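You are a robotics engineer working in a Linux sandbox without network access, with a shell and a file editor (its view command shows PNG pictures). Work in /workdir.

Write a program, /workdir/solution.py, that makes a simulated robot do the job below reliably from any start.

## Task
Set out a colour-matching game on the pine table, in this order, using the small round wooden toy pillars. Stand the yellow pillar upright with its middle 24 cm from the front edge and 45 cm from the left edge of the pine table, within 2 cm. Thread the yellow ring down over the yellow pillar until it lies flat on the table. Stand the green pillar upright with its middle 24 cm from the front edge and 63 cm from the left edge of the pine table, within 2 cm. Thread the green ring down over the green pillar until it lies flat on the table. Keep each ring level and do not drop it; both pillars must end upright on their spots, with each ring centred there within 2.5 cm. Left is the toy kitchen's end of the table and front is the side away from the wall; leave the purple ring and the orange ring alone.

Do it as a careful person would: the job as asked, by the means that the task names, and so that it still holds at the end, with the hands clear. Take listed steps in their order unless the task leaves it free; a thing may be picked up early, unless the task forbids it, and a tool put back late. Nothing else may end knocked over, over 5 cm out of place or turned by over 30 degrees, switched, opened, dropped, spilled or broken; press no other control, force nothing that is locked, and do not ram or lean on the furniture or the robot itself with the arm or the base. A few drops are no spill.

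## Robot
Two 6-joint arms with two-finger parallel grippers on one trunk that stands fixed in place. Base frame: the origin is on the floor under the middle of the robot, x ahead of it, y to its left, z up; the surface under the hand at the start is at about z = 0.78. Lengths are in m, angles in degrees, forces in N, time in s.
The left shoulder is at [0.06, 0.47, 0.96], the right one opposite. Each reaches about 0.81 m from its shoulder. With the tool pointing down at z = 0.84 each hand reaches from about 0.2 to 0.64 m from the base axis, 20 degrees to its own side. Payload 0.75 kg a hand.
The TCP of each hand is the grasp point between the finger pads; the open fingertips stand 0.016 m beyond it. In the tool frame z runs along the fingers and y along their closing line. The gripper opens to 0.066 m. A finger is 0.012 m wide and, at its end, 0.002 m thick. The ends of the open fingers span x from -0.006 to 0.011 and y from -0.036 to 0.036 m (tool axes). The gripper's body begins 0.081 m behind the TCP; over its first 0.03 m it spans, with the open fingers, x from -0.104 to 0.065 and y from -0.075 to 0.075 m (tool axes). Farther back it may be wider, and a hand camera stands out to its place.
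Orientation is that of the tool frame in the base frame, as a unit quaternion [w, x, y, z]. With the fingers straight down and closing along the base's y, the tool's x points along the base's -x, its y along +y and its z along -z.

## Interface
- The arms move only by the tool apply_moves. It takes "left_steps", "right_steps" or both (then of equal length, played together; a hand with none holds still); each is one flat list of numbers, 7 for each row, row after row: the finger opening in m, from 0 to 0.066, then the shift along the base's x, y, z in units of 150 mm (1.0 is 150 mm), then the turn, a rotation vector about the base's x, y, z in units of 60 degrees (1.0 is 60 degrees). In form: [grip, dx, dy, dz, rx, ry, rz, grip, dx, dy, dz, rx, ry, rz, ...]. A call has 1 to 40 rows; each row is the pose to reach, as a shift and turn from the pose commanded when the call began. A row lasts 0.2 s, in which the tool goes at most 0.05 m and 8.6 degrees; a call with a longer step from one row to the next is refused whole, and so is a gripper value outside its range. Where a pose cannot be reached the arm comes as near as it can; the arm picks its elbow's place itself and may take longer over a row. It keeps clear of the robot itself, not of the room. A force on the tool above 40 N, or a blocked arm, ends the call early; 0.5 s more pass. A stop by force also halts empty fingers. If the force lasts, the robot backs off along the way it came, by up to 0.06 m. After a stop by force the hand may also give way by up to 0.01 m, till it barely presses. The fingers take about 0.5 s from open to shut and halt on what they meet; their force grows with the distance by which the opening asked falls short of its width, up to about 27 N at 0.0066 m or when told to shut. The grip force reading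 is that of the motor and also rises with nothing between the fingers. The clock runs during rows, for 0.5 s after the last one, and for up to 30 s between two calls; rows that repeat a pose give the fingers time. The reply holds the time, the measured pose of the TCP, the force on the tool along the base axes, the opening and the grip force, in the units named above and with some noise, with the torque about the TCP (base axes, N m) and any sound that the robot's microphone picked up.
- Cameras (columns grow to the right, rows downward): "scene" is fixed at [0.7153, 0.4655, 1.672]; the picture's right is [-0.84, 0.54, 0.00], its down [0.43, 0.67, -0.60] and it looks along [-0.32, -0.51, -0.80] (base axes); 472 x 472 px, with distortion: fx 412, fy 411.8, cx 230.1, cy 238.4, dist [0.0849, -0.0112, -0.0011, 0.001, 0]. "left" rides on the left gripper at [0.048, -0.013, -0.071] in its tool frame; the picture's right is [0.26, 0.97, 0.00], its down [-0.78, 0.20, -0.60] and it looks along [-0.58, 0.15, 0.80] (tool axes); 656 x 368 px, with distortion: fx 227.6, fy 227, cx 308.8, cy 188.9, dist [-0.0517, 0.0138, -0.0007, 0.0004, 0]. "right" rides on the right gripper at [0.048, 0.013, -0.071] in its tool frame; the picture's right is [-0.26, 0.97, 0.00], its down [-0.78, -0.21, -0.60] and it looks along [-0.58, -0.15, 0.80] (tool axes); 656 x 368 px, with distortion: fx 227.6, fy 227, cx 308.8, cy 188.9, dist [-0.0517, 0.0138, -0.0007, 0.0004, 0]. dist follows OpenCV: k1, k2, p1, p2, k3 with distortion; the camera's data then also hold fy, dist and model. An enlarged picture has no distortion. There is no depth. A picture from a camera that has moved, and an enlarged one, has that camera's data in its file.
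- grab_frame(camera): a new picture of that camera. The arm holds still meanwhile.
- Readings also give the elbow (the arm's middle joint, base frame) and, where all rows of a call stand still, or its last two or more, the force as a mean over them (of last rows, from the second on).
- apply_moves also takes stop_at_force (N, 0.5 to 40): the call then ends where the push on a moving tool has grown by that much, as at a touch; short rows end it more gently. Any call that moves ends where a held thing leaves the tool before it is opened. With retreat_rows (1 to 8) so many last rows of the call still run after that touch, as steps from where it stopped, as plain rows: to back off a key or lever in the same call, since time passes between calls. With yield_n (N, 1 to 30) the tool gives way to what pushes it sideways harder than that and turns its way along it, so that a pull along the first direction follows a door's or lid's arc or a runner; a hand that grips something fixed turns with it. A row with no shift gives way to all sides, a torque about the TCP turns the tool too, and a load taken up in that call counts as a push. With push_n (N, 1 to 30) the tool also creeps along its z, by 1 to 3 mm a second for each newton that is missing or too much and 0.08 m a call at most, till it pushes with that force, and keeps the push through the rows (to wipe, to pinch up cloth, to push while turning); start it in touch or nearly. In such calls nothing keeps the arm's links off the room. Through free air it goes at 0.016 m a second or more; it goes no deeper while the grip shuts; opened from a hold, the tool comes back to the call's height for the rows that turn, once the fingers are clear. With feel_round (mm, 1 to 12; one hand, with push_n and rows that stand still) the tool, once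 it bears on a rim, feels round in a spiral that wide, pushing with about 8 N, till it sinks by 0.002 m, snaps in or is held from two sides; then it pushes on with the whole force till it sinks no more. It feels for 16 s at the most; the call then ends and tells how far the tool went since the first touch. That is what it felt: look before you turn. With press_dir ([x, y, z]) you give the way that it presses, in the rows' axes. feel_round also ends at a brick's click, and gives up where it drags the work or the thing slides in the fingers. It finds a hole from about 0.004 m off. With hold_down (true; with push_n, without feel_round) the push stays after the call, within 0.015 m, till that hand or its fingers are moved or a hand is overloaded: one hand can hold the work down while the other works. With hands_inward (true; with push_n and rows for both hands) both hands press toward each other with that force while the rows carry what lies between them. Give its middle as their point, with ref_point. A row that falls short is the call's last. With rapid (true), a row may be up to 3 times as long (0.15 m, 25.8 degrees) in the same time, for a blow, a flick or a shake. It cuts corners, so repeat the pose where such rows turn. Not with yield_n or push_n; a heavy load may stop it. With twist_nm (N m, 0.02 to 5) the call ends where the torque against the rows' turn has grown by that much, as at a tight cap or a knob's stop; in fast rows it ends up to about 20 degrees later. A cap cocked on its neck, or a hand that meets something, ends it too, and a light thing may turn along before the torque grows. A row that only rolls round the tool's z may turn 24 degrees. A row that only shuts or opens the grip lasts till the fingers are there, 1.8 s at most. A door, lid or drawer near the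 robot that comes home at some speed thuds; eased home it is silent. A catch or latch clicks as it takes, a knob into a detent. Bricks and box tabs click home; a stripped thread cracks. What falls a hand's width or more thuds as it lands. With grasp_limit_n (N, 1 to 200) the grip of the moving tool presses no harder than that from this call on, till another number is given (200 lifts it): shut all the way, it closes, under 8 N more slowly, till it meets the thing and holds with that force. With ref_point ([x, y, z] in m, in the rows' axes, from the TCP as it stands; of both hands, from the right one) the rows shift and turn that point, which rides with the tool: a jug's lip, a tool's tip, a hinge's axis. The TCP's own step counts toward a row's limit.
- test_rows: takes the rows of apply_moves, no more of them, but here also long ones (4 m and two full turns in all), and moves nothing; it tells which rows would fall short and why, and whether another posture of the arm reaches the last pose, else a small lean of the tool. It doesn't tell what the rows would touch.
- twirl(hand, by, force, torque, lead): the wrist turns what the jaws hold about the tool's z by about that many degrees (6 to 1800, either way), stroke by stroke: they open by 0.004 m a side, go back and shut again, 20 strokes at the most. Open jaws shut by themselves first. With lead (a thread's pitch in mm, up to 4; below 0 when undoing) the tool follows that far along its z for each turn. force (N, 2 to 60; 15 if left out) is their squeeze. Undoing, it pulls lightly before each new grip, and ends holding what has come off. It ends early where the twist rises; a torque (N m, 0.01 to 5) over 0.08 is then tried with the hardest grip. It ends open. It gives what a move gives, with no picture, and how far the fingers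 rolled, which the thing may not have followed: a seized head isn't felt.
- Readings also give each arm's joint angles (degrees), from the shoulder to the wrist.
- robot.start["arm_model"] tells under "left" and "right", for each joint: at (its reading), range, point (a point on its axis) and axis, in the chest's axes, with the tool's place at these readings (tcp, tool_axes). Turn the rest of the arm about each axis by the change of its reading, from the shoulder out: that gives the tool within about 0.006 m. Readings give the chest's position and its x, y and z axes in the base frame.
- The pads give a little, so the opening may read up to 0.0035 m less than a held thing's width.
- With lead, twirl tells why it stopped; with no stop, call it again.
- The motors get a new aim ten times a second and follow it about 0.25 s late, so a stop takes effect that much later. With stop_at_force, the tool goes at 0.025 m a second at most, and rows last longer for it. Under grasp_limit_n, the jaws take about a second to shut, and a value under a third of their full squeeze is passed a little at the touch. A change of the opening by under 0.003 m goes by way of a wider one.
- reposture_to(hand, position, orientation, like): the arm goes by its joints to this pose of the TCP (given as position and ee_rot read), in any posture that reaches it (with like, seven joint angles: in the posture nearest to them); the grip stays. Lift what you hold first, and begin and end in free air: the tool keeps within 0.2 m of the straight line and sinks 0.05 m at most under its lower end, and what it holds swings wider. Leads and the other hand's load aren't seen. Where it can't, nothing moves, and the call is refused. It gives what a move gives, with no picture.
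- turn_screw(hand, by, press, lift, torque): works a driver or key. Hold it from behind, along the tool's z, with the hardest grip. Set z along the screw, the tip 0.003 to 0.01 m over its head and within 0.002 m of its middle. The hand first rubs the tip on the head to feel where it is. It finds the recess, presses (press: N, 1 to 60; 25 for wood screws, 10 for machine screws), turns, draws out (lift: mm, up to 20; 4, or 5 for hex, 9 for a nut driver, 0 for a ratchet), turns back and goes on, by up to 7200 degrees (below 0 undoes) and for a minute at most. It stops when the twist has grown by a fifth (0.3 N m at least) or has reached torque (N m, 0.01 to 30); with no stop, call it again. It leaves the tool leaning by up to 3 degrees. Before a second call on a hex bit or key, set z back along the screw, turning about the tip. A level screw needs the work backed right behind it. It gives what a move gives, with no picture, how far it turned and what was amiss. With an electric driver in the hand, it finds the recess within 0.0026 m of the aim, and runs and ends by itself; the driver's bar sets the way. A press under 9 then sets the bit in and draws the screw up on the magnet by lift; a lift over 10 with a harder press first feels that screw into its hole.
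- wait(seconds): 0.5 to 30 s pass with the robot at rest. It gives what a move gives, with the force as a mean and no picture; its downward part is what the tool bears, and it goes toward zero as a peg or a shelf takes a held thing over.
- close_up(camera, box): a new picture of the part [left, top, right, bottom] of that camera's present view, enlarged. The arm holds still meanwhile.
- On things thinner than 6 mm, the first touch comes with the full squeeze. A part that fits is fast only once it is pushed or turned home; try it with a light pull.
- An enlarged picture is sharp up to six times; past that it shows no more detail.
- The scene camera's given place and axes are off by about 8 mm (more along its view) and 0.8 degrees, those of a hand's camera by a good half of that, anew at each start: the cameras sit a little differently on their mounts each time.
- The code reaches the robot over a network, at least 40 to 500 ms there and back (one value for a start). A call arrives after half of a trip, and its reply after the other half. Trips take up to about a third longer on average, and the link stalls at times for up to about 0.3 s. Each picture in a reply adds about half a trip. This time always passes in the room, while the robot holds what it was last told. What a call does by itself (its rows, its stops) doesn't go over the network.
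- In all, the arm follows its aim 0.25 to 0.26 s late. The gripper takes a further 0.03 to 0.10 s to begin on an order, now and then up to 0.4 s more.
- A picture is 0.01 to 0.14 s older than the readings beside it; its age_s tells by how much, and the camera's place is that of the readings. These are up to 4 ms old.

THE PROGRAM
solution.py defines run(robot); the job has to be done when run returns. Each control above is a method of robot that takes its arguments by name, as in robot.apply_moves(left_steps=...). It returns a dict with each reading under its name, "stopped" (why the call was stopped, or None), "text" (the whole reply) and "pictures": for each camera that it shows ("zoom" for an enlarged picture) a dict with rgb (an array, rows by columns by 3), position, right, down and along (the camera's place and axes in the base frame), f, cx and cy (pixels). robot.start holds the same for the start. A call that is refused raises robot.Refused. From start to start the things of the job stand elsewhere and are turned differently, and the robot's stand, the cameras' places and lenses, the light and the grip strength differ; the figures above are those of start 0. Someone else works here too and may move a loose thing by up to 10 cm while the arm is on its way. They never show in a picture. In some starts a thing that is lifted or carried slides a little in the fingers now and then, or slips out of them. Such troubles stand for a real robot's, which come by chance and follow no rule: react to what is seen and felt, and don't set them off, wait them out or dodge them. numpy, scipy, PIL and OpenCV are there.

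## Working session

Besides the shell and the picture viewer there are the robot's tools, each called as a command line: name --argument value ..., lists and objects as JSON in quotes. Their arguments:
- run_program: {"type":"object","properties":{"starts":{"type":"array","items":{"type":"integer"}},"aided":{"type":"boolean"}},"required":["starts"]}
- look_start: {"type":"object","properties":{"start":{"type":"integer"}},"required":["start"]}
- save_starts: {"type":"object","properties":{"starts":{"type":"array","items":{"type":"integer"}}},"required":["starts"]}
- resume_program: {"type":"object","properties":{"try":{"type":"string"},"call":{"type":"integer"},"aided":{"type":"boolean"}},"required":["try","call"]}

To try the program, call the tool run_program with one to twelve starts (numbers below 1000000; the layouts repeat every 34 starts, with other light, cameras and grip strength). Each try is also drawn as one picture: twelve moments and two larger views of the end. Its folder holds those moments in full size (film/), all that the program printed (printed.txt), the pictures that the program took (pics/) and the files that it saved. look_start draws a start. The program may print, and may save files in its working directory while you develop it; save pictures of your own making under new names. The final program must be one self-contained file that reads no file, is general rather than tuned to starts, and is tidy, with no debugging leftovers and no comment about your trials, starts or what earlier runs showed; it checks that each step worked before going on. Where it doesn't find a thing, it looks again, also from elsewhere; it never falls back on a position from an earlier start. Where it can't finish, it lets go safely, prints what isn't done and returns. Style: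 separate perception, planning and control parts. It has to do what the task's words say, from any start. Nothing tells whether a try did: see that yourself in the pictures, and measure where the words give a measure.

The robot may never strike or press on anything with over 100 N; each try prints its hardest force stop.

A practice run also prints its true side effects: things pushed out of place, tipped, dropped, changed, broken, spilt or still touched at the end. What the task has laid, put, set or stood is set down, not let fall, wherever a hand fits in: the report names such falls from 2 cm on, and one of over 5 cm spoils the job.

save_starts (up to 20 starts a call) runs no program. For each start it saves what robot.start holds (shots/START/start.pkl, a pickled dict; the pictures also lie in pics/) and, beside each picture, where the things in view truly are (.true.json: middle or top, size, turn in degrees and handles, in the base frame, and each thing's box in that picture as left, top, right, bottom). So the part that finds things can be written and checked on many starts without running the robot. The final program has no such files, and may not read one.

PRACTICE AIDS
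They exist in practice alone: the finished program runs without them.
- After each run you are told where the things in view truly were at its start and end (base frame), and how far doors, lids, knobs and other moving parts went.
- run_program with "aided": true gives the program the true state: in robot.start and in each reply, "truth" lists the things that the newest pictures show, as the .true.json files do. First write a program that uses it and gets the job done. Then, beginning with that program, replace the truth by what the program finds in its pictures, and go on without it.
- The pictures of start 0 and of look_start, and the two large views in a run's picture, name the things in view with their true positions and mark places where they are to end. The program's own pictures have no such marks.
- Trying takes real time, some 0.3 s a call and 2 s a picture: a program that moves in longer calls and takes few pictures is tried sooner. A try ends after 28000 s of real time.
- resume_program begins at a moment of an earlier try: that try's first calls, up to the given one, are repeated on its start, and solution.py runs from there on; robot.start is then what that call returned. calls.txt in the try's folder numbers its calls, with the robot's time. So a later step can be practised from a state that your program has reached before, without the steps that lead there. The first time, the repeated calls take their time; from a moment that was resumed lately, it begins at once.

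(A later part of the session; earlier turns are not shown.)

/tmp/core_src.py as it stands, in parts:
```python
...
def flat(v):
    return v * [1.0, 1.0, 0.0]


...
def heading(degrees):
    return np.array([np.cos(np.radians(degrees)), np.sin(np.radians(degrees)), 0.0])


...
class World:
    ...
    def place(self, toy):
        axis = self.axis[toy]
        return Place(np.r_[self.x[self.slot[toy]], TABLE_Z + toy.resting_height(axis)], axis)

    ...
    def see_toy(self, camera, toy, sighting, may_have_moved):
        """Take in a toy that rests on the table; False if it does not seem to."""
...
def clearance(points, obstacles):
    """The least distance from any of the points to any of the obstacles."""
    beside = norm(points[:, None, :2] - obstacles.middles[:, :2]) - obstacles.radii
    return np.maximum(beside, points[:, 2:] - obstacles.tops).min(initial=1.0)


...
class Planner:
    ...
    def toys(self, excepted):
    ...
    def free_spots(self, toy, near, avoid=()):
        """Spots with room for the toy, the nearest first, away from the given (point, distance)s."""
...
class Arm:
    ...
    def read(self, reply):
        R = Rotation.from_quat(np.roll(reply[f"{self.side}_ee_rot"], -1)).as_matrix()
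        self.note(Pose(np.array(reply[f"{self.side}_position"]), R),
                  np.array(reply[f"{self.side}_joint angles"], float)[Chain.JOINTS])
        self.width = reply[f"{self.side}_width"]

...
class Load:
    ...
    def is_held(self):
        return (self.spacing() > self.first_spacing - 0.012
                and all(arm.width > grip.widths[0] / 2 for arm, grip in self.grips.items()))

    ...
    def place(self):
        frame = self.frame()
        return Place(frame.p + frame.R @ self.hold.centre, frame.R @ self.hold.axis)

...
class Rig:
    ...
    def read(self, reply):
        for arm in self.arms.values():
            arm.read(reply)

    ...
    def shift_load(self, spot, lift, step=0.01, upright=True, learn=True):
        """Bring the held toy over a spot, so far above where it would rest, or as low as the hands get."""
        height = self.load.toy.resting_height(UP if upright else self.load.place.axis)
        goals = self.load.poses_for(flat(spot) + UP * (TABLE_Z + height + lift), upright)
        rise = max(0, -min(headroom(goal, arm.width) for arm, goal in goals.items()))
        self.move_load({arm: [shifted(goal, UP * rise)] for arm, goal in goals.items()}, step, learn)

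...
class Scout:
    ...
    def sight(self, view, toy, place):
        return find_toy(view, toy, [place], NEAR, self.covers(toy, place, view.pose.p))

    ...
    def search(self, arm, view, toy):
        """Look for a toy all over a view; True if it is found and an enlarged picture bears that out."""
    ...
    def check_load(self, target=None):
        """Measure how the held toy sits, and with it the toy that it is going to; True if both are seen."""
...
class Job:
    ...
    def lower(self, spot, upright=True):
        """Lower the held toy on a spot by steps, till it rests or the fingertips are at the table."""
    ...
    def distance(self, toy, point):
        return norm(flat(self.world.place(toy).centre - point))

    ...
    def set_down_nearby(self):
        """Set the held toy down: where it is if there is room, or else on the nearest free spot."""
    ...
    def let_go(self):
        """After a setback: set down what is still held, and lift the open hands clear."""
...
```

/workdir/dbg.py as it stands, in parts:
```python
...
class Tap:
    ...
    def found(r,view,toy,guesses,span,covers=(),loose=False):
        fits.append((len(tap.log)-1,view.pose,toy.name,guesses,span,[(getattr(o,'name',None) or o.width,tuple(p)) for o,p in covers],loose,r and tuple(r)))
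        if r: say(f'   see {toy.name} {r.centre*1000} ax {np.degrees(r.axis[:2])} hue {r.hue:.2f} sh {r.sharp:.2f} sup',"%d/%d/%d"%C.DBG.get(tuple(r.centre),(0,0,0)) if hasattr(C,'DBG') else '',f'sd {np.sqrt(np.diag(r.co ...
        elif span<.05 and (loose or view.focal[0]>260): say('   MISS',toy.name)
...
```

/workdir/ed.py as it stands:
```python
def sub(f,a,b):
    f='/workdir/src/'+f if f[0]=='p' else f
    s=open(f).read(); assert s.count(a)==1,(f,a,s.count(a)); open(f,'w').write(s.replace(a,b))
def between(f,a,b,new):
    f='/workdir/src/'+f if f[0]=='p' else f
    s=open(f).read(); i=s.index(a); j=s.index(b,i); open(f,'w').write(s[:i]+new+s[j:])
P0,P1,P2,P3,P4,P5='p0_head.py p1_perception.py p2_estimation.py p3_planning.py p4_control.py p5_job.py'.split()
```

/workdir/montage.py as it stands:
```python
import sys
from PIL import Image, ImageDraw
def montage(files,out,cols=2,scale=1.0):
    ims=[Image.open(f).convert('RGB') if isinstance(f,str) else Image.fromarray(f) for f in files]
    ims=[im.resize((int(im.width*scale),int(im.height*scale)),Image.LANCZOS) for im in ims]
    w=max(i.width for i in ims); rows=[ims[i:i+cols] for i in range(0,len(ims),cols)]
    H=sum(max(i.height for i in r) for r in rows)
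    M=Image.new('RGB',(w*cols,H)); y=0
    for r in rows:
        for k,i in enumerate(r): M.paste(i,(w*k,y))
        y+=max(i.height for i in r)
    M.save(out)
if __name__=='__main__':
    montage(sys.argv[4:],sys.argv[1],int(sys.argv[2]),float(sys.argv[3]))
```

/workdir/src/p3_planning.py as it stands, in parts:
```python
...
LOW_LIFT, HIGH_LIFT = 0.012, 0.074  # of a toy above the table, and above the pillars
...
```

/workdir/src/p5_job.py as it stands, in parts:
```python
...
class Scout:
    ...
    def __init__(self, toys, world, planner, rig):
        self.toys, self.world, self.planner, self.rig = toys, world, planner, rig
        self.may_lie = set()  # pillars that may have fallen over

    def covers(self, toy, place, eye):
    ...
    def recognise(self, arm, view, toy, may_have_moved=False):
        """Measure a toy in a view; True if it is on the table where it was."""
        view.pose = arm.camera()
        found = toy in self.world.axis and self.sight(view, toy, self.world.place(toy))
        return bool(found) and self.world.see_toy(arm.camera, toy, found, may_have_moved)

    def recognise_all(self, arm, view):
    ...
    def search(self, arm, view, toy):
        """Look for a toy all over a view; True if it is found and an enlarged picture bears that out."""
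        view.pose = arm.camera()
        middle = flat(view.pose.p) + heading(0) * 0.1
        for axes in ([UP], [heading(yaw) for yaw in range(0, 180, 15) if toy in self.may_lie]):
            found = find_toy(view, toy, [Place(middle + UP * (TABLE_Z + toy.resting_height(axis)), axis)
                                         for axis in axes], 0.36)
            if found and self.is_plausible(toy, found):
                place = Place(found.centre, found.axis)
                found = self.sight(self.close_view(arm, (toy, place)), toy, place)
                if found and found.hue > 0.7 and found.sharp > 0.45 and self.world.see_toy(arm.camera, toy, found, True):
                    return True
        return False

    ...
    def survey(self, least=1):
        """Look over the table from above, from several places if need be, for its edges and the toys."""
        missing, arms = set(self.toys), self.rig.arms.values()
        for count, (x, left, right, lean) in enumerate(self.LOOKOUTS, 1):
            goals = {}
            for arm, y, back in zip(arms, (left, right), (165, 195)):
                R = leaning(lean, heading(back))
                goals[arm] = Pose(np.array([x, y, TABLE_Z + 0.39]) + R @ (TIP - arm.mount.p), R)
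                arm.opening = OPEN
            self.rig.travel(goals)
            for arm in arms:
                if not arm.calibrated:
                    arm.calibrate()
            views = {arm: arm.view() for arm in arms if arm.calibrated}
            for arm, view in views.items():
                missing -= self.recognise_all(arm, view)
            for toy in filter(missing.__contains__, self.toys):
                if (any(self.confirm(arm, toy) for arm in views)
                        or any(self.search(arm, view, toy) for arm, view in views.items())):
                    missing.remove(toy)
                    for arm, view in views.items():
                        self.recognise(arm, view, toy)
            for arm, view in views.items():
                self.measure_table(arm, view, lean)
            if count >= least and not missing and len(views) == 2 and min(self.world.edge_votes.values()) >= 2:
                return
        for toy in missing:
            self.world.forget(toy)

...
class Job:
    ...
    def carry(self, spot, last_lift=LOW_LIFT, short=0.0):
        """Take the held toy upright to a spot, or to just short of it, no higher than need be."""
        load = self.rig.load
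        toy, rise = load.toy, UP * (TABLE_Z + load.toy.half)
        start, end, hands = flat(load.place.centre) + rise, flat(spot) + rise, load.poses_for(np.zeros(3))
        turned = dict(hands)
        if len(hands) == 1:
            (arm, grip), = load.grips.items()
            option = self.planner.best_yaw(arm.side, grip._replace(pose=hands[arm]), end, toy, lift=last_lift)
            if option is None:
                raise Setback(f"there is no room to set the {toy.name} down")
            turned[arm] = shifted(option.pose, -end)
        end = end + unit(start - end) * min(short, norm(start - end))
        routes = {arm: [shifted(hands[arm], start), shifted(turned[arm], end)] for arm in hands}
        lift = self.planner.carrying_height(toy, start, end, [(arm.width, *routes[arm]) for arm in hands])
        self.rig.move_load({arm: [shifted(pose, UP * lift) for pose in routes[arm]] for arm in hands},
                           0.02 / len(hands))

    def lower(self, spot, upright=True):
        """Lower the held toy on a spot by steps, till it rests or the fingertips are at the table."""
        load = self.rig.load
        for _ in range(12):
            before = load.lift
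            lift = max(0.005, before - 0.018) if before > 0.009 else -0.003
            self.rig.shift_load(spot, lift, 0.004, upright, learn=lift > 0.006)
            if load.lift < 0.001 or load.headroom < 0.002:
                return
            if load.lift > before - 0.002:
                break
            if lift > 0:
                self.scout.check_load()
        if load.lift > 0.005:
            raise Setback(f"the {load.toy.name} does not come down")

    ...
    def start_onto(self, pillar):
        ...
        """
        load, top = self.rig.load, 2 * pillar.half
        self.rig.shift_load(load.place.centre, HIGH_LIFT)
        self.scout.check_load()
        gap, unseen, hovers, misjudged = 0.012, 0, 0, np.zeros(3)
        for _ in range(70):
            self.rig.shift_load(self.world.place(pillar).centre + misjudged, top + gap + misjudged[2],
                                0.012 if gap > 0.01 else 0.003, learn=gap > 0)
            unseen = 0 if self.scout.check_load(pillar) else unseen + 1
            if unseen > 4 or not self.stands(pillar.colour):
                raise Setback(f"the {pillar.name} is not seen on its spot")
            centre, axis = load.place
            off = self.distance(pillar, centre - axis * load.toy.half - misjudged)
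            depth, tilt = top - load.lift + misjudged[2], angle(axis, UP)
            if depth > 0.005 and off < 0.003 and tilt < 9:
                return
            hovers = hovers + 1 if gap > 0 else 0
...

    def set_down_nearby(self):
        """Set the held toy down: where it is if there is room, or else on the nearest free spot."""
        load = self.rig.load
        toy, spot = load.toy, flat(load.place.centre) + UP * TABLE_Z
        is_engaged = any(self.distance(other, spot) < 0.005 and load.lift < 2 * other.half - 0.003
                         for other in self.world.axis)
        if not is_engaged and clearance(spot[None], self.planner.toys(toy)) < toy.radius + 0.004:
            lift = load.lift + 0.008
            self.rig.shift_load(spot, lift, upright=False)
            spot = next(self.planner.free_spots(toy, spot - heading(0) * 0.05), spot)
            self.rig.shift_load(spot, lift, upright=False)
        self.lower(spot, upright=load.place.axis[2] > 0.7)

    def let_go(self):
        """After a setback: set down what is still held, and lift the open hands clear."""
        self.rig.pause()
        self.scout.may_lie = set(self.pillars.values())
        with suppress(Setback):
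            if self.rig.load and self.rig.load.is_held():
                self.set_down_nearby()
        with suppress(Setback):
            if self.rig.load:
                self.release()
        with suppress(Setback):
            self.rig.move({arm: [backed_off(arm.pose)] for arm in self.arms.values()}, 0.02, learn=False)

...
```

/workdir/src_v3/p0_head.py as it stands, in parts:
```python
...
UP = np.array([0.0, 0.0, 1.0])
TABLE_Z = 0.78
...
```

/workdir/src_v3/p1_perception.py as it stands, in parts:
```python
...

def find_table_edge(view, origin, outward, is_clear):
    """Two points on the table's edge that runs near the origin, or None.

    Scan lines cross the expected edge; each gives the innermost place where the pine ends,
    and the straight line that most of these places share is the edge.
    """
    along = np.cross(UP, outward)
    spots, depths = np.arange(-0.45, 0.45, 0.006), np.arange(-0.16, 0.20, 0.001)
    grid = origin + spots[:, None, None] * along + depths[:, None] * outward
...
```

```bash
cd /workdir && cat src/p2_estimation.py && cat dbg.py main.py ed.py build.sh tr.sh
```

```text
# ---------------------------------------------------------------------------------------------
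# Estimation
# ---------------------------------------------------------------------------------------------

class Chain:
    """The kinematics of one arm."""

    JOINTS = [0, 1, 3, 4, 5, 6]

    def __init__(self, start, side):
        model = start["arm_model"][side]
        chest, axes = np.array(start["chest position"]), nearest_rotation(start["chest axes"])
        self.home, self.limits, points, directions = (
            np.array(model[key], float)[self.JOINTS] for key in ("at", "range", "point", "axis"))
        self.points, self.axes = chest + points @ axes.T, unit(directions) @ axes.T
        self.tool = Pose(chest + axes @ model["tcp"], axes @ nearest_rotation(model["tool_axes"]))
        self.shoulder = self.points[1]

    def _chain(self, q):
        R, shift, axes, points = np.eye(3), np.zeros(3), [], []
        for axis, point, joint in zip(self.axes, self.points,
                                      turn(self.axes * np.radians(q - self.home)[:, None])):
            axes.append(R @ axis)
            points.append(R @ point + shift)
            shift, R = shift + R @ (point - joint @ point), R @ joint
        return Pose(R @ self.tool.p + shift, R @ self.tool.R), np.array(axes), np.array(points)

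    def tcp(self, q):
        return self._chain(q)[0]

    def torques(self, q, force):
        """The joint torques that a force at the fingertips amounts to."""
        pose, axes, points = self._chain(q)
        return np.cross(axes, pose.p + pose.R @ TIP - points) @ force

    def levers(self, q):
        """The leverage that the weight of the elbow, the wrist and the hand has on each joint."""
        pose, axes, points = self._chain(q)
        parts = ((0.5, points[2], 2), (1.0, points[4], 3), (0.6, pose.p, 6))
        return sum(share * (np.cross(axes, point - points) @ -UP) * (np.arange(6) < joints)
                   for share, point, joints in parts)

    def solve(self, goal, q):
        """The joint angles near q that put the TCP at the goal, or None.

        With a joint at its limit, the tool may be turned from the goal by a few degrees.
        """
        weights, (low, high) = np.repeat([1.0, 0.05], 3), self.limits.T
        for _ in range(40):
            pose, axes, points = self._chain(q)
            error = weights * np.r_[goal.p - pose.p, rotvec_of(goal.R @ pose.R.T)]
            jacobian = weights * np.c_[np.cross(axes, pose.p - points), axes]
            pull = jacobian @ error
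            jacobian[((q <= low) & (pull < 0)) | ((q >= high) & (pull > 0))] = 0
            step = np.degrees(np.linalg.solve(jacobian @ jacobian.T + 1e-6 * np.eye(6), jacobian @ error))
            q = np.clip(q + step * min(1, 20 / (np.abs(step).max() + 1e-9)), low, high)
            if np.abs(step).max() < 0.002:
                return q if norm(error[:3]) < 0.003 and norm(error[3:]) < 0.008 else None
        return None


class World:
    """A Kalman filter over all that the readings do not tell.

    Each joint has a fixed offset and a slack that changes as the arm moves. The table is known by
    its front left corner and its yaw, and each toy by the place of its middle.
    """

    OFFSET = np.array([1.0, 0.8, 1.0, 2.2, 1.8, 2.3])
    SLACK = np.array([0.15, 0.15, 0.25, 0.5, 0.5, 0.5])
    SLACK_TRAVEL = 60.0
    TABLE = slice(24, 27)

    def __init__(self, chains, toys):
        self.chains = chains
        self.offset = {side: slice(12 * i, 12 * i + 6) for i, side in enumerate(chains)}
        self.slack = {side: slice(12 * i + 6, 12 * i + 12) for i, side in enumerate(chains)}
        self.slot = {toy: slice(27 + 2 * i, 29 + 2 * i) for i, toy in enumerate(toys)}
        self.x = np.r_[np.zeros(24), 0.22, 0.57, 0.0, np.zeros(2 * len(toys))]
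        self.P = np.diag(np.r_[self.OFFSET, self.SLACK, self.OFFSET, self.SLACK, 0.1, 0.1, 2.0,
                               np.full(2 * len(toys), 0.1)] ** 2)
        self.axis = {}  # of each toy whose place is known
        self.edge_votes = {"front": 0, "left": 0}  # pictures that agree on each edge

    def joint_errors(self, side, x=None):
        x = self.x if x is None else x
        return x[self.offset[side]] + x[self.slack[side]]

    def tcp(self, side, q, x=None):
        return self.chains[side].tcp(q + self.joint_errors(side, x))

    def place(self, toy):
        axis = self.axis[toy]
        return Place(np.r_[self.x[self.slot[toy]], TABLE_Z + toy.resting_height(axis)], axis)

    def table(self, x=None):
        """The table's front left corner and the outward directions of its front and left edge."""
        front, left, yaw = (self.x if x is None else x)[self.TABLE]
        return np.array([front, left, TABLE_Z]), {"front": heading(yaw + 180), "left": heading(yaw + 90)}

    def spot(self, colour):
        corner, outward = self.table()
        return corner - FROM_FRONT * outward["front"] - FROM_LEFT[colour] * outward["left"]

    def arm_moved(self, side, travel):
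        kept, s = np.exp(-travel / self.SLACK_TRAVEL), self.slack[side]
        self.x[s] *= kept
        self.P[s] *= kept
        self.P[:, s] *= kept
        self.P[s, s] += np.diag(self.SLACK ** 2) * (1 - kept ** 2)

    def put(self, toy, place):
        """Take the toy to be about at this place, whatever was known of it before."""
        s = self.slot[toy]
        self.x[s], self.axis[toy] = place.centre[:2], place.axis
        self.P[s] = self.P[:, s] = 0
        self.P[s, s] = np.eye(2) * 0.1 ** 2

    def forget(self, toy):
        self.axis.pop(toy, None)

    def _update(self, residual, covariance, gate):
        """An iterated filter step that drives the residual to zero; False if it is too unlikely."""
        x = self.x
        for _ in range(2):
            r = residual(x)
            H = np.stack([residual(x + d) - r for d in 1e-5 * np.eye(len(x))], 1) / 1e-5
            surprise = H @ (x - self.x) - r
            weight = np.linalg.inv(H @ self.P @ H.T + covariance)
            gain = self.P @ H.T @ weight
            x = self.x + gain @ surprise
        if surprise @ weight @ surprise > gate:
            return False
        self.x, self.P = x, self.P - gain @ H @ self.P
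        self.P = (self.P + self.P.T) / 2
        return True

    def anchored(self, camera, sighting):
        """A function that gives the middle and the axis of a sighted toy for a state of the filter.

        camera gives the pose of the camera for such a state.
        """
        eye = camera(self.x)
        centre, axis = (sighting.centre - eye.p) @ eye.R, sighting.axis @ eye.R

        def located(x):
            pose = camera(x)
            return np.r_[pose.p + pose.R @ centre, pose.R @ axis]

        return located

    def see_twice(self, first, second, covariance):
        """Take in that two anchored sightings are of one and the same level toy."""
        self._update(lambda x: (first(x) - second(x))[:5], covariance[:5, :5], 40)

    def see_toy(self, camera, toy, sighting, may_have_moved):
        """Take in a toy that rests on the table; False if it does not seem to."""
        located = self.anchored(camera, sighting)
        upright = abs(sighting.axis[2]) > 0.7
        rows, height = [0, 1, 2, 3, 4] if upright else [0, 1, 2, 5], toy.resting_height(sighting.axis)
        covariance, s = sighting.covariance[np.ix_(rows, rows)], self.slot[toy]

        def residual(x):
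            return (located(x) - np.r_[x[s], TABLE_Z + height, 0, 0, 0])[rows]

        self.P[s, s] += np.eye(2) * 0.0002 ** 2
        if toy not in self.axis or not self._update(residual, covariance, 20):
            before = self.x.copy(), self.P.copy(), dict(self.axis)
            self.put(toy, sighting)
            if not (may_have_moved and self._update(residual, covariance, 30)):
                self.x, self.P, self.axis = before
                return False
        self.axis[toy] = UP if upright else unit(flat(located(self.x)[3:]))
        return True

    def see_edge(self, camera, name, points):
        eye = camera(self.x)
        rays = (points - eye.p) @ eye.R

        def residual(x):
            pose, (corner, outward) = camera(x), self.table(x)
            d = rays @ pose.R.T
            return (pose.p + d * (TABLE_Z - pose.p[2]) / d[:, 2:] - corner) @ outward[name]

        covariance = np.diag(0.005 * norm(rays)) ** 2 + 0.0015 ** 2
        if self._update(residual, covariance, 11):
            self.edge_votes[name] += 1
        elif self.edge_votes[name] == 1:
            i = self.TABLE.start + list(self.edge_votes).index(name)
            self.P[i, i] += 0.1 ** 2
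            self.edge_votes[name] = int(self._update(residual, covariance, 11))


"""Development wrapper: loads the parts, logs calls and estimates."""
import pickle,time,types,traceback,numpy as np,cv2
np.set_printoptions(suppress=True,linewidth=200,precision=1)
PARTS=('p0_head','p1_perception','p2_estimation','p3_planning','p4_control','p5_job')
def load():
    src=''.join(open(f'/workdir/src/{f}.py').read() for f in PARTS); open('/tmp/core_src.py','w').write(src)
    m=types.ModuleType('core'); exec(compile(src,'/tmp/core_src.py','exec'),m.__dict__); return m
class Tap:
    def __init__(s,r): s.r=r; s.start=r.start; s.Refused=r.Refused; s.log=[('start',{},r.start)]; s.truth=r.start.get('truth'); s.t=0; s.last=r.start; s.snaps={}
    def __getattr__(s,n):
        def f(**k):
            rep=getattr(s.r,n)(**k); s.log.append((n,k,rep))
            if rep.get('truth') and rep.get('pictures'): s.truth=rep['truth']
            if rep.get('time_s'): s.t=rep['time_s']; s.last=rep
            return rep
        return f
def instrument(C,tap,out):
    def say(*a): print(f'[{len(tap.log)-1} t{tap.t:.0f}]',*a,file=out,flush=True)
    def true(toy,c):
        T=[t for t in tap.truth or [] if t['name']==('stacking ring' if toy.is_ring else 'toy pillar') and abs(t['size'][0]-2*toy.radius)<2e-3]
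        if not T: return ''
        t=min(T,key=lambda t:np.linalg.norm(t['centre']-c)); return f"err {((c-t['centre'])*1000).round(0)} true tilt {t['tilt']}"
    def wrap(cls,name,after=None,before=None):
        f=getattr(cls,name)
        def g(*a,**k):
            if before: before(*a,**k)
            r=f(*a,**k)
            if after: after(r,*a,**k)
            return r
        setattr(cls,name,g)
    fits=[]
    def found(r,view,toy,guesses,span,covers=(),loose=False):
        fits.append((len(tap.log)-1,view.pose,toy.name,guesses,span,[(getattr(o,'name',None) or o.width,tuple(p)) for o,p in covers],loose,r and tuple(r)))
        if r: say(f'   see {toy.name} {r.centre*1000} ax {np.degrees(r.axis[:2])} hue {r.hue:.2f} sh {r.sharp:.2f} sup',"%d/%d/%d"%C.DBG.get(tuple(r.centre),(0,0,0)) if hasattr(C,'DBG') else '',f'sd {np.sqrt(np.diag(r.covariance))[:3]*1000} d {(r.centre-guesses[0].centre)*1000 if span<.05 else "wide"}',true(toy,r.centre),)
        elif span<.05 and (loose or view.focal[0]>260): say('   MISS',toy.name)
    wrap(C,'find_toy',found)
    wrap(C.World,'see_toy',lambda r,*a:r or say('   REJECTED'))
    wrap(C.World,'put',lambda r,w,toy,pl,*a:say('   put',toy.name))
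    def edge(r,w,cam,name,pts):
        T=[t for _,_,rep in tap.log for t in rep.get('truth') or [] if t['name']=='pine table']
        say('   edge',name,pts[:,:2].ravel()*1000,w.edge_votes,'spot',w.spot('yellow')[:2]*1000,T[0]['top'][:2]+np.array([.01,.365]) if 0 and T else '')
    wrap(C.World,'see_edge',edge)
    wrap(C.Arm,'calibrate',lambda r,a:say('mount',a.side,a.calibrated,a.mount.p*1000))
    def moved(r,rig,routes,*aa,**k):
        say('move',' | '.join(f"{a.side[0]} {g[-1].p*1000} e {(a.pose.p-g[-1].p)*1000} r {np.degrees(np.linalg.norm(C.rotvec_of(a.pose.R@g[-1].R.T))):.1f} w {a.width*1000:.1f} F {np.array(tap.last[a.side+'_contact_force']).round().astype(int)}" for a,g in routes.items()))
    wrap(C.Rig,'move',moved)
    wrap(C.Rig,'fingers',lambda r,rig,a,o,**k:say('fingers',a.side,a.width,tap.last[a.side+'_grasp_force']))
    def load(r,job,target=None):
        L=job.rig.load; p=L.place; s=f'LOAD {L.toy.name} {p.centre*1000} ax {np.degrees(p.axis[:2])}'
        if target is not None and target in job.world.axis: s+=f' miss {(p.centre-p.axis*L.toy.half-job.world.place(target).centre-C.UP*target.half)*1000} seen {r}'
        say(s)
    wrap(C.Scout,'search',before=lambda s,a,v,t:say('   search',a.side,t.name))
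    wrap(C.Scout,'check_load',load); wrap(C.Scout,'survey',before=lambda *a:say('== survey'))
    for n in ('take','carry','lower','start_onto','slide_pair','release','let_go','stage','make_way','move_aside'):
        if hasattr(C.Job,n): wrap(C.Job,n,before=lambda job,*a,n=n,**k:say('==',n,*[x.name for x in a if hasattr(x,'name')]))
    def snap(job,*a,**k):
        w=job.world
        tap.snaps[len(tap.log)-1]=pickle.dumps(dict(x=w.x,P=w.P,axis={t.name:a for t,a in w.axis.items()},votes=w.edge_votes,maps=(job.planner.bare,job.planner.covered),
            arms={s:dict(mount=tuple(a.mount),band=a.band,sag=a.sag,command=tuple(a.command),opening=a.opening) for s,a in job.arms.items()},start=tap.start))
    for n in ('advance','take'): wrap(C.Job,n,before=snap)
    f=C.Setback.__init__
    def init(s,*a): f(s,*a); say('SETBACK',*a)
    C.Setback.__init__=init
    return fits,say
def main(robot,body=None):
    C=load(); tap=Tap(robot); out=open('trace.txt','w'); fits,say=instrument(C,tap,out); t=time.process_time()
    try: (body or (lambda C,r,say:C.run(r)))(C,tap,say)
    except Exception: traceback.print_exc(file=out); print(traceback.format_exc()[-130:])
    finally:
        out.flush(); T=open('trace.txt').read(); print('dips',[x.count(' miss ') for x in [y.split('==')[0] for y in T.split('== start_onto')[1:]]],end=' ')
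        print(f'calls {len(tap.log)} time {tap.t} cpu {time.process_time()-t:.0f}')
        pickle.dump((tap.log,[(a,tuple(b),c,[tuple(g) for g in d],*e) for a,b,c,d,*e in fits]),open('log.pkl','wb')); out.close(); pickle.dump(tap.snaps,open('snaps.pkl','wb'))
def restore(C,tap,run,call):
    import glob
    d=pickle.loads(pickle.load(open(glob.glob(f'/workdir/runs/{run}*/snaps.pkl')[0],'rb'))[call]); now=tap.start; tap.start=d['start']; tap.log[0]=('start',{},tap.start)
    if 'left_position' not in now: now=tap.wait(seconds=.5)
    job=C.Job(tap); w=job.world; pass
    for s,a in job.arms.items():
        a.calibrated=True; a.read(now) if 'left_position' in now else None; v=d['arms'][s]; a.mount=C.Pose(*v['mount']); a.command=C.Pose(*v['command']); a.opening=v['opening']
        if int(run[:3])>27: a.band=v['band']; a.sag=v['sag']
    w.x,w.P,w.edge_votes=d['x'],d['P'],d['votes']; w.axis={t:d['axis'][t.name] for t in job.toys if t.name in d['axis']}; job.planner.bare,job.planner.covered=d['maps']
    return job
import sys; sys.path.insert(0,'/workdir')
import dbg
def run(robot): dbg.main(robot)
def sub(f,a,b):
    f='/workdir/src/'+f if f[0]=='p' else f
    s=open(f).read(); assert s.count(a)==1,(f,a,s.count(a)); open(f,'w').write(s.replace(a,b))
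def between(f,a,b,new):
    f='/workdir/src/'+f if f[0]=='p' else f
    s=open(f).read(); i=s.index(a); j=s.index(b,i); open(f,'w').write(s[:i]+new+s[j:])
P0,P1,P2,P3,P4,P5='p0_head.py p1_perception.py p2_estimation.py p3_planning.py p4_control.py p5_job.py'.split()
# builds the final one-file program
python3 - <<'PY'
parts='p0_head p1_perception p2_estimation p3_planning p4_control p5_job'.split()
s='\n\n\n'.join(open(f'/workdir/src/{p}.py').read().strip('\n') for p in parts)+'\n'
s=''.join(l for l in s.splitlines(True) if 'DBG' not in l)
open('/workdir/final.py','w').write(s)
compile(s,'final','exec'); print(len(s.splitlines()),'lines; longest',max(map(len,s.splitlines())))
PY
# tr.sh RUN FROM TO [grep -v pattern]
grep '^\[' $(ls -d runs/$1* | head -1)/trace.txt | awk -v a=$2 -v b=$3 '{n=substr($1,2)+0; if(n>=a&&n<=b)print}' | sed 's/ true tilt/ tt/; s/sup [0-9/]* //; s/sd \[[^]]*\] //; s/ t[0-9]*\]/]/; s/  */ /g; s/\[ /[/g; s/yellow /y/; s/green /g/' | grep -v "${4:-zzzz}" | cut -c1-190
```

```bash
cd /workdir && cp -r src src_v4 && python3 - <<'EOF'
from ed import *
sub(P5,'''        found = toy in self.world.axis and self.sight(view, toy, self.world.place(toy))
        return bool(found) and self.world.see_toy(arm.camera, toy, found, may_have_moved)
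''','''        found = toy in self.world.axis and self.sight(view, toy, self.world.place(toy))
        return bool(found) and self.world.see_toy(arm.camera, toy, found, may_have_moved and is_sure(found))
''')
sub(P5,'''if found and found.hue > 0.7 and found.sharp > 0.45 and self.world.see_toy(arm.camera, toy, found, True):''',
'''if found and is_sure(found) and self.world.see_toy(arm.camera, toy, found, True):''')
sub(P1,'''def find_table_edge(''','''def is_sure(sighting):
    """Whether a sighting is good enough to overrule what was known of a toy's place."""
    return sighting.hue > 0.5 and sighting.sharp > 0.45 and sighting.hue + sighting.sharp > 1.2


def find_table_edge(''')
sub(P5,'''self.scout.check_load(pillar) else unseen + 1''','''self.scout.check_load(pillar if gap > 0 else None) else unseen + 1''')
between(P5,'''        load = self.rig.load
        for _ in range(12):
            before = load.lift''','''        if load.lift > 0.005:''','''        load, blocked = self.rig.load, 0
        for _ in range(12):
            before = load.lift
            lift = max(0.005, before - 0.016) if before > 0.009 else -0.003
            self.rig.shift_load(spot, lift, 0.004, upright, learn=lift > 0.006 and not blocked)
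            if load.lift < 0.001 or load.headroom < 0.002:
                return
            if lift > 0:
                self.scout.check_load()
            blocked += load.lift > min(before - 0.002, lift + 0.009)
            if blocked > (lift > 0):
                break
''')
between(P5,'''    def set_down_nearby(self):''','''    def let_go(self):''','''    def set_down_nearby(self):
        """Set the held toy down: where it is if there is room, or else on a free spot near by."""
        load = self.rig.load
        toy, here = load.toy, flat(load.place.centre) + UP * TABLE_Z
        is_engaged = any(self.distance(other, here) < 0.005 and load.lift < 2 * other.half - 0.003
                         for other in self.world.axis)
        if is_engaged or load.lift < 0.02 or clearance(here[None], self.planner.toys(toy)) > toy.radius + 0.004:
            with suppress(Setback):
                return self.lower(here, upright=load.place.axis[2] > 0.7)
        for spot in islice(self.planner.free_spots(toy, here - heading(0) * 0.05, [(here, 0.04)]), 3):
            if not load.is_held():
                return
            with suppress(Setback):
                for point in (load.place.centre, spot):
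                    self.rig.shift_load(point, HIGH_LIFT, upright=False)
                return self.lower(spot, upright=load.place.axis[2] > 0.7)

''')
EOF
grep -h "search" -A3 runs/03[123]*/trace.txt | grep " see " | grep -v wide | sed 's/sup.*err/err/' | cut -c1-150 | awk '{print}' | sort -t' ' -k1 | head -0; python3 - <<'EOF'
import glob,re
for f in sorted(glob.glob('/workdir/runs/03[123]*/trace.txt')):
    L=open(f).read().splitlines()
    for i,l in enumerate(L[:-1]):
        if ' see ' in l and 'wide' in l:
            n=L[i+1]
            m=re.search(r'hue (\S+) sh (\S+)',n); e=re.search(r'err (\[.*?\])',l)
            print(f.split('/')[3][:12], l.split()[3:5], 'close:', m.groups() if m and ' see ' in n else n[-20:], e and e.group(1))
EOF
```

```text
031_start10 ['yellow', 'ring'] close: ('1.00', '0.73') [  3. -18.  -8.]
031_start10 ['green', 'ring'] close: ('1.00', '0.73') [10.  6. -2.]
031_start10 ['green', 'pillar'] close: ('1.00', '0.64') [11.  6. -5.]
031_start10 ['yellow', 'pillar'] close: ('1.00', '0.87') [ 8.  5. -3.]
031_start10 ['yellow', 'pillar'] close:  right yellow pillar [193. 339. -14.]
031_start13 ['green', 'ring'] close: ('1.00', '0.72') [10. 18. -2.]
031_start13 ['yellow', 'pillar'] close: ('1.00', '0.74') [-2. 21. -2.]
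031_start13 ['green', 'pillar'] close: ('1.00', '0.85') [ 3. 16. -7.]
031_start13 ['yellow', 'ring'] close: ('1.00', '0.52') [ -3. -21.   2.]
031_start13 ['yellow', 'pillar'] close: ('0.76', '0.35') [202. 362. -11.]
031_start13 ['green', 'ring'] close: ('0.86', '0.52') [ 9. -3. -2.]
031_start13 ['yellow', 'pillar'] close:  spot [436.8 115.3]  [-17. -10.   0.]
031_start4 ['yellow', 'ring'] close: ('1.00', '0.66') [ -4.  15. -11.]
031_start4 ['green', 'ring'] close: ('1.00', '0.64') [-2.  3. -1.]
031_start4 ['yellow', 'pillar'] close: ('1.00', '0.82') [ 8. -0. -0.]
031_start4 ['green', 'pillar'] close: ('1.00', '0.87') [ 7.  1. -5.]
031_start4 ['yellow', 'ring'] close: ('0.94', '0.79') [ 9. -5. -1.]
031_start4 ['yellow', 'pillar'] close:  right yellow pillar [-112.  133.   -4.]
031_start4 ['yellow', 'ring'] close: ('0.81', '0.64') [ 9. -5. -1.]
031_start9 ['green', 'ring'] close: ('0.88', '0.80') [ 3.  6. -1.]
031_start9 ['yellow', 'ring'] close: ('1.00', '0.88') [2. 6. 5.]
031_start9 ['yellow', 'pillar'] close: ('1.00', '0.85') [ 5.  4. -6.]
031_start9 ['green', 'pillar'] close: ('0.92', '0.90') [ 0.  8. -5.]
031_start9 ['yellow', 'pillar'] close:  right yellow pillar [192. 367.   4.]
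032_start12 ['yellow', 'ring'] close: ('1.00', '0.47') [-4.  5.  2.]
032_start12 ['green', 'ring'] close: ('1.00', '0.68') [ 7.  4. -3.]
032_start12 ['yellow', 'pillar'] close: ('1.00', '0.77') [-1. -3.  4.]
032_start12 ['green', 'pillar'] close: ('1.00', '0.79') [ 5.  3. -6.]
032_start14 ['green', 'ring'] close: ('1.00', '0.74') [-6. -5. -1.]
032_start14 ['yellow', 'ring'] close: ('0.94', '0.83') [ 8.  8. -7.]
032_start14 ['yellow', 'pillar'] close: ('0.88', '0.72') [ 5. -4.  7.]
032_start14 ['green', 'pillar'] close: ('1.00', '0.85') [-2. -5.  4.]
032_start16 ['green', 'ring'] close: ('1.00', '0.65') [  8. -22.   7.]
032_start16 ['green', 'pillar'] close: ('1.00', '0.93') [13.  9. -3.]
032_start16 ['yellow', 'ring'] close: ('0.88', '0.66') [ 16.  12. -11.]
032_start16 ['yellow', 'pillar'] close: ('1.00', '0.90') [ 6. 11.  8.]
032_start2 ['yellow', 'ring'] close: ('1.00', '0.77') [  4. -18.   3.]
032_start2 ['green', 'ring'] close: ('1.00', '0.68') [-3.  9.  0.]
032_start2 ['yellow', 'pillar'] close: ('1.00', '0.91') [ 7.  7. -4.]
032_start2 ['green', 'pillar'] close: ('1.00', '0.90') [ 7.  7. -7.]
032_start24 ['green', 'ring'] close: ('1.00', '0.73') [  7. -16.  -1.]
032_start24 ['green', 'pillar'] close: ('1.00', '0.82') [15. 13. -6.]
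032_start24 ['yellow', 'ring'] close: ('0.69', '0.59') [-1. 11. -0.]
032_start24 ['yellow', 'ring'] close: ('1.00', '0.71') [ 3.  9. -2.]
032_start24 ['yellow', 'pillar'] close: ('1.00', '0.75') [ 7.  5. -1.]
032_start5 ['yellow', 'ring'] close: ('1.00', '0.78') [-10.  16. -10.]
032_start5 ['green', 'ring'] close: ('1.00', '0.65') [0. 1. 1.]
032_start5 ['green', 'pillar'] close: ('1.00', '0.89') [ 5.  4. -5.]
032_start5 ['yellow', 'pillar'] close: ('1.00', '0.85') [ 2. -2.  8.]
033_start12 ['yellow', 'ring'] close: ('1.00', '0.47') [-4.  3.  4.]
033_start12 ['green', 'ring'] close: ('1.00', '0.69') [ 6.  6. -4.]
033_start12 ['yellow', 'pillar'] close: ('1.00', '0.79') [-0.  1. -0.]
033_start12 ['green', 'pillar'] close: ('1.00', '0.84') [ 6.  4. -7.]
033_start12 ['yellow', 'pillar'] close:  right yellow pillar [213. 370.  17.]
033_start12 ['yellow', 'pillar'] close:   MISS yellow pillar [ -68. -475.   -2.]
033_start12 ['yellow', 'pillar'] close:   MISS yellow pillar [ -72. -491.  -20.]
033_start12 ['yellow', 'pillar'] close:  spot [488.8 110.1]  [-34.  13.  -6.]
033_start12 ['yellow', 'pillar'] close:  right yellow pillar [251. 364. -10.]
033_start12 ['yellow', 'pillar'] close:  right yellow pillar [225. 369.  11.]
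033_start12 ['yellow', 'pillar'] close:  right yellow pillar [205. 370.  26.]
033_start12 ['yellow', 'pillar'] close:  right yellow pillar [220. 370.  12.]
033_start12 ['yellow', 'pillar'] close:  right yellow pillar [222. 369.  11.]
033_start12 ['yellow', 'pillar'] close:  right yellow pillar [219. 370.  12.]
033_start12 ['yellow', 'pillar'] close: ('0.72', '0.24') [ 111. -478.  -15.]
033_start12 ['yellow', 'pillar'] close:  right yellow pillar [242. 369.  -4.]
033_start12 ['yellow', 'pillar'] close:  right yellow pillar [222. 371.   8.]
033_start14 ['green', 'ring'] close: ('1.00', '0.74') [-6. -5. -1.]
033_start14 ['yellow', 'ring'] close: ('0.88', '0.83') [ 9.  9. -6.]
033_start14 ['yellow', 'pillar'] close: ('0.88', '0.67') [ 6. -5.  8.]
033_start14 ['green', 'pillar'] close: ('1.00', '0.87') [-1. -4.  1.]
033_start16 ['green', 'ring'] close: ('1.00', '0.64') [  8. -22.   7.]
033_start16 ['green', 'pillar'] close: ('1.00', '0.91') [13.  9. -4.]
033_start16 ['yellow', 'ring'] close: ('0.88', '0.67') [ 15.  13. -11.]
033_start16 ['yellow', 'pillar'] close: ('1.00', '0.90') [ 6. 10.  8.]
033_start19 ['green', 'ring'] close: ('1.00', '0.71') [27. -9.  0.]
033_start19 ['yellow', 'pillar'] close: ('1.00', '0.81') [-3. 13. -4.]
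033_start19 ['green', 'pillar'] close: ('0.74', '0.82') [-5. 13. -2.]
033_start19 ['yellow', 'ring'] close: ('1.00', '0.81') [ 3. -1. -4.]
033_start2 ['yellow', 'ring'] close: ('1.00', '0.81') [  3. -18.   4.]
033_start2 ['green', 'ring'] close: ('1.00', '0.64') [-3. 10.  0.]
033_start2 ['yellow', 'pillar'] close: ('1.00', '0.92') [ 8.  7. -5.]
033_start2 ['green', 'pillar'] close: ('0.92', '0.76') [ 9. -2. -9.]
033_start2 ['green', 'ring'] close: ('1.00', '0.66') [1. 3. 2.]
033_start2 ['yellow', 'pillar'] close:  right yellow pillar [190. 365. -14.]
033_start2 ['yellow', 'pillar'] close:  right yellow pillar [214. 342. -21.]
033_start7 ['yellow', 'ring'] close: ('0.93', '0.76') [10. 12. -4.]
033_start7 ['green', 'ring'] close: ('0.94', '0.75') [-16.   6.  -5.]
033_start7 ['yellow', 'pillar'] close: ('1.00', '0.74') [16.  4. -1.]
033_start7 ['green', 'pillar'] close: ('1.00', '0.84') [14.  5. -4.]
```

```bash
cd /workdir && grep -n "== survey" runs/033_start2/trace.txt; grep -n "SETBACK" runs/033_start2/trace.txt; N=$(grep "== survey" runs/033_start2/trace.txt | tail -1 | sed 's/\[\([0-9]*\) .*/\1/'); sh tr.sh 033_start2 $N 400 | head -70
```

```text
1:[2 t2] == survey
187:[107 t160] == survey
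372:[202 t301] == survey
184:[103 t154] SETBACK the green ring is not where it was
[202] == survey
[203] move l [279. 423.3 1074.2] e [1.2 -0.6 -0. ] r 0.1 w 66.0 F [2 -1 -9] | r [277.6 -153.9 1078.8] e [-0.2 1.9 0.9] r 0.4 w 66.0 F [1 0 -9]
[205] see gpillar [483.1 -10.3 810.2] ax [1.3 -0.6] hue 0.78 sh 0.48 d [3.1 2.2 0.2] err [1. 3. 0.] tt 0
[205] see gring [482.2 -11. 791.4] ax [0.7 0.2] hue 1.00 sh 0.70 d [1.9 0.3 -1.6] err [0. 1. -2.] tt 0
[205] see gpillar [482.4 -11.6 807.2] ax [1.9 2. ] hue 0.65 sh 0.66 d [2.3 0.7 -2.8] err [0. 1. -3.] tt 0
[206] MISS yring
[207] MISS yring
[207] search left yring
[207] search right yring
[208] MISS ypillar
[209] MISS ypillar
[209] search left ypillar
[209] search right ypillar
[209] edge front [241.4 558.5 240.2 136.1] {'front': 5, 'left': 4} spot [480.1 164.7] 
[209] edge left [382.4 613.1 269.6 613.4] {'front': 5, 'left': 5} spot [480.1 164.4] 
[209] edge front [240.5 133.3 239.2 -394.7] {'front': 6, 'left': 5} spot [480.1 164.4] 
[210] move l [319.6 359.1 1081.2] e [-0.1 0.7 1.4] r 0.2 w 66.0 F [-11 6 -7] | r [317.5 -109.9 1085.5] e [1.4 0.9 -1.4] r 0.4 w 66.0 F [-12 -17 -11]
[212] see gring [480.8 -10.6 791.1] ax [0.4 0.2] hue 1.00 sh 0.47 d [0.5 0.7 -1.9] err [-1. 1. -2.] tt 0
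[212] see gpillar [484.3 -14.8 811.5] ax [-5.2 5.4] hue 0.58 sh 0.62 d [3.9 -2.6 1.5] err [2. -2. 1.] tt 0
[212] put gpillar
[212] REJECTED
[213] MISS yring
[214] MISS yring
[214] search left yring
[214] search right yring
[215] MISS ypillar
[216] MISS ypillar
[216] search left ypillar
[216] search right ypillar
[216] edge left [487.6 616.2 348.4 612.8] {'front': 6, 'left': 6} spot [480.1 164.4] 
[217] move l [373.8 295.3 1091. ] e [1.3 0.9 2.1] r 0.3 w 66.0 F [-10 7 -7] | r [371. -146.3 1094.7] e [-0.3 1. -0.9] r 0.2 w 66.0 F [15 18 10]
[219] see yring [481.7 160.8 792.3] ax [-0.4 0.5] hue 0.61 sh 0.72 d [0.5 -0.1 -0.7] err [1. 1. -1.] tt 0
[219] see gring [481.9 -10.6 792.8] ax [0.4 -0.2] hue 0.79 sh 0.79 d [1.5 0.6 -0.2] err [-0. 1. -0.] tt 0
[219] see ypillar [479.6 161.2 813.5] ax [-1.6 -0.2] hue 0.77 sh 0.83 d [-1.5 0.7 3.5] err [-1. 1. 3.] tt 0
[219] see gpillar [477.5 -6.7 814.6] ax [-0.3 -2.1] hue 0.57 sh 0.75 d [-3. 5.5 4.6] err [-4. 6. 5.] tt 0
[219] see yring [481.6 162. 792.3] ax [0.8 -0.1] hue 1.00 sh 0.77 d [0.7 1.3 -0.7] err [1. 2. -1.] tt 0
[219] see gring [482.1 -11.2 792.3] ax [-0.1 0.3] hue 1.00 sh 0.49 d [1.4 -0.2 -0.7] err [0. 1. -1.] tt 0
[219] see ypillar [481.6 162.1 808.7] ax [1. 1.5] hue 1.00 sh 0.87 d [0.9 1.9 -1.3] err [1. 2. -1.] tt 0
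[219] see gpillar [484.2 -12.7 808.2] ax [-2.6 3.8] hue 0.44 sh 0.63 d [3.7 -0.3 -1.8] err [2. 0. -2.] tt 0
[219] put gpillar
[219] REJECTED
[220] move l [300. 399.4 1000. ] e [-0.2 -0.2 -2.2] r 0.1 w 66.0 F [13 -4 4] | r [300. -399.6 1000. ] e [-1.9 0. -1. ] r 0.2 w 66.0 F [12 6 5]
```

```bash
cd /workdir && cat ov.py | head -40; python3 ov.py 033_start2 2 1 204r 205r 211r 212r 218r 219r
```

```text
"""overlay fits on logged pictures: ov.py run cols scale call..."""
import sys,pickle,numpy as np,cv2,dbg,glob
from montage import montage
C=dbg.load()
TOYS={t.name:t for t in [C.Toy('yellow','ring',.0348,.026),C.Toy('green','ring',.0487,.026),C.Toy('yellow','pillar',.0149,.06),C.Toy('green','pillar',.0149,.06)]}
def mk(covers): return [(TOYS[o],C.Place(*p)) if isinstance(o,str) else (C.Fingers(o),C.Pose(*p)) for o,p in covers]
def get(run): return pickle.load(open((glob.glob(f'/workdir/runs/{run}/log.pkl')+glob.glob(f'/workdir/runs/{run}*/log.pkl'))[0],'rb'))
def over(log,fits,i,mark=True):
    pic=list(log[i][2]['pictures'].values())[0]; im=pic['rgb'].copy()
    for n,pose,name,guesses,span,covers,loose,r in fits:
        if n!=i or not mark: continue
        v=C.View(pic,C.Pose(*pose)); 
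        if r is None and span>.05: continue
        pl=C.Place(*(r[:2] if r else guesses[0])); P=TOYS[name].edges(pl,v.pose.p)[0]
        for o,p in mk(covers): P=P[~o.hides(p,P,v.pose.p,0.0015)]
        for q in v.project(P): cv2.circle(im,tuple(int(round(x)) for x in q),1,(255,0,255) if r else (0,0,255),-1)
    cv2.putText(im,str(i),(3,14),0,0.5,(255,255,255),1); return im
if __name__=='__main__':
    log,fits=get(sys.argv[1]); montage([over(log,fits,int(i.rstrip('r')),i[-1]!='r') for i in sys.argv[4:]],'view/m.png',int(sys.argv[2]),float(sys.argv[3]))
```

View /workdir/view/m.png

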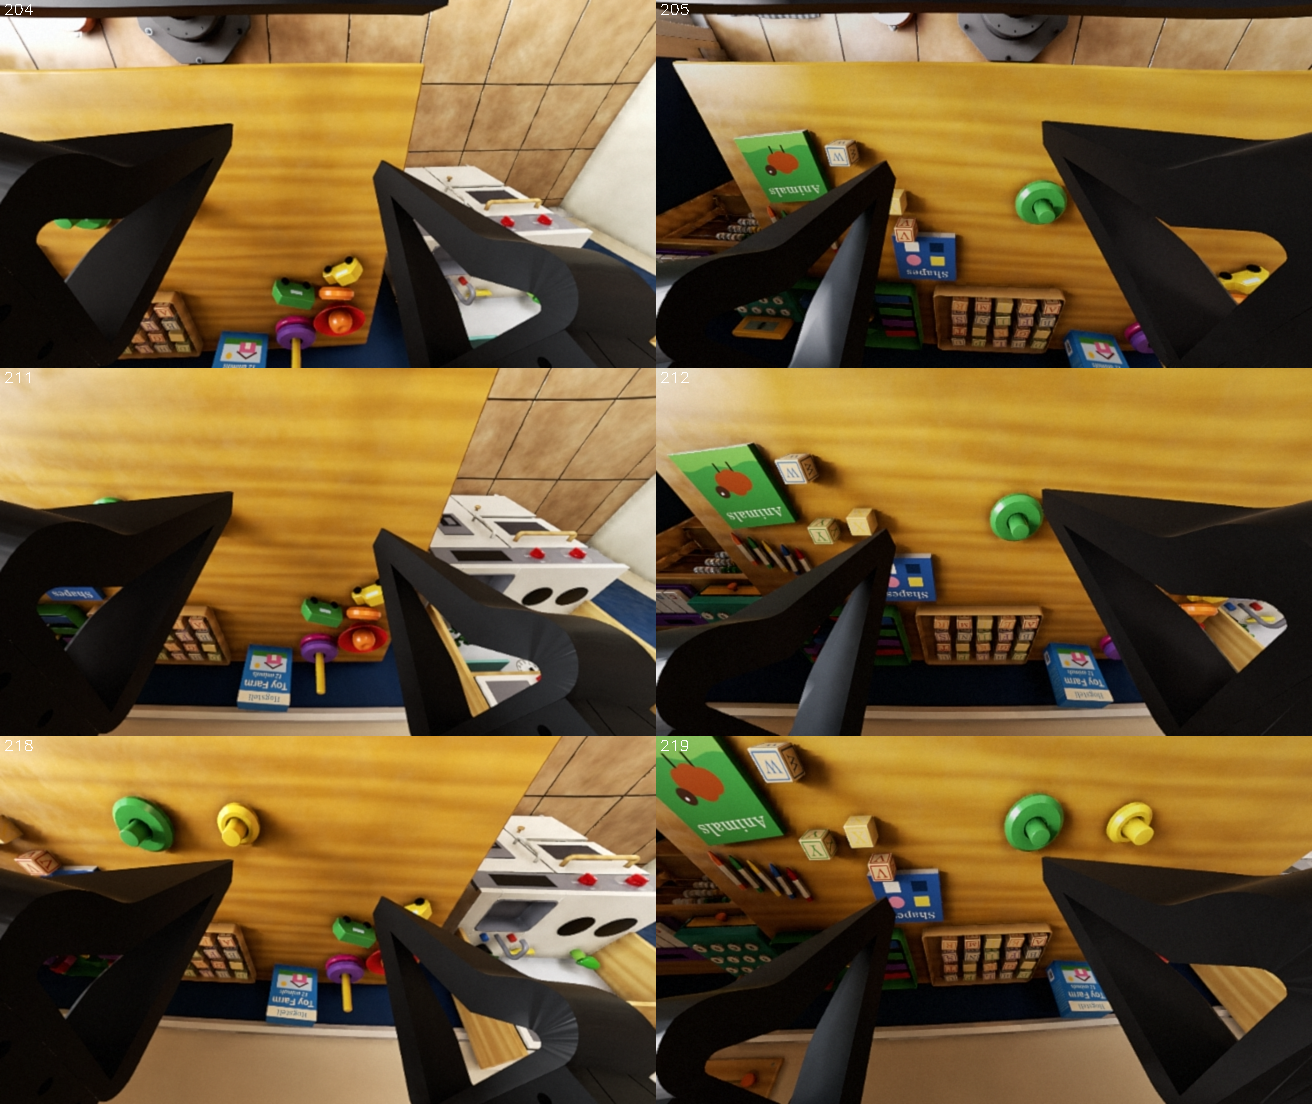

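```bash
cd /workdir && python3 - <<'EOF'
from ed import *
sub(P5,'''        self.may_lie = set()  # pillars that may have fallen over
''','''        self.lookouts = list(self.LOOKOUTS)  # the one that last served comes first
        self.may_lie = set()  # pillars that may have fallen over
''')
sub(P5,"in enumerate(self.LOOKOUTS, 1):","in enumerate(self.lookouts, 1):")
sub(P5,'''min(self.world.edge_votes.values()) >= 2:
                return
''','''min(self.world.edge_votes.values()) >= 2:
                self.lookouts.insert(0, self.lookouts.pop(count - 1))
                return
''')
EOF
sh build.sh; cp main.py solution.py
```

```text
1732 lines; longest 119
```

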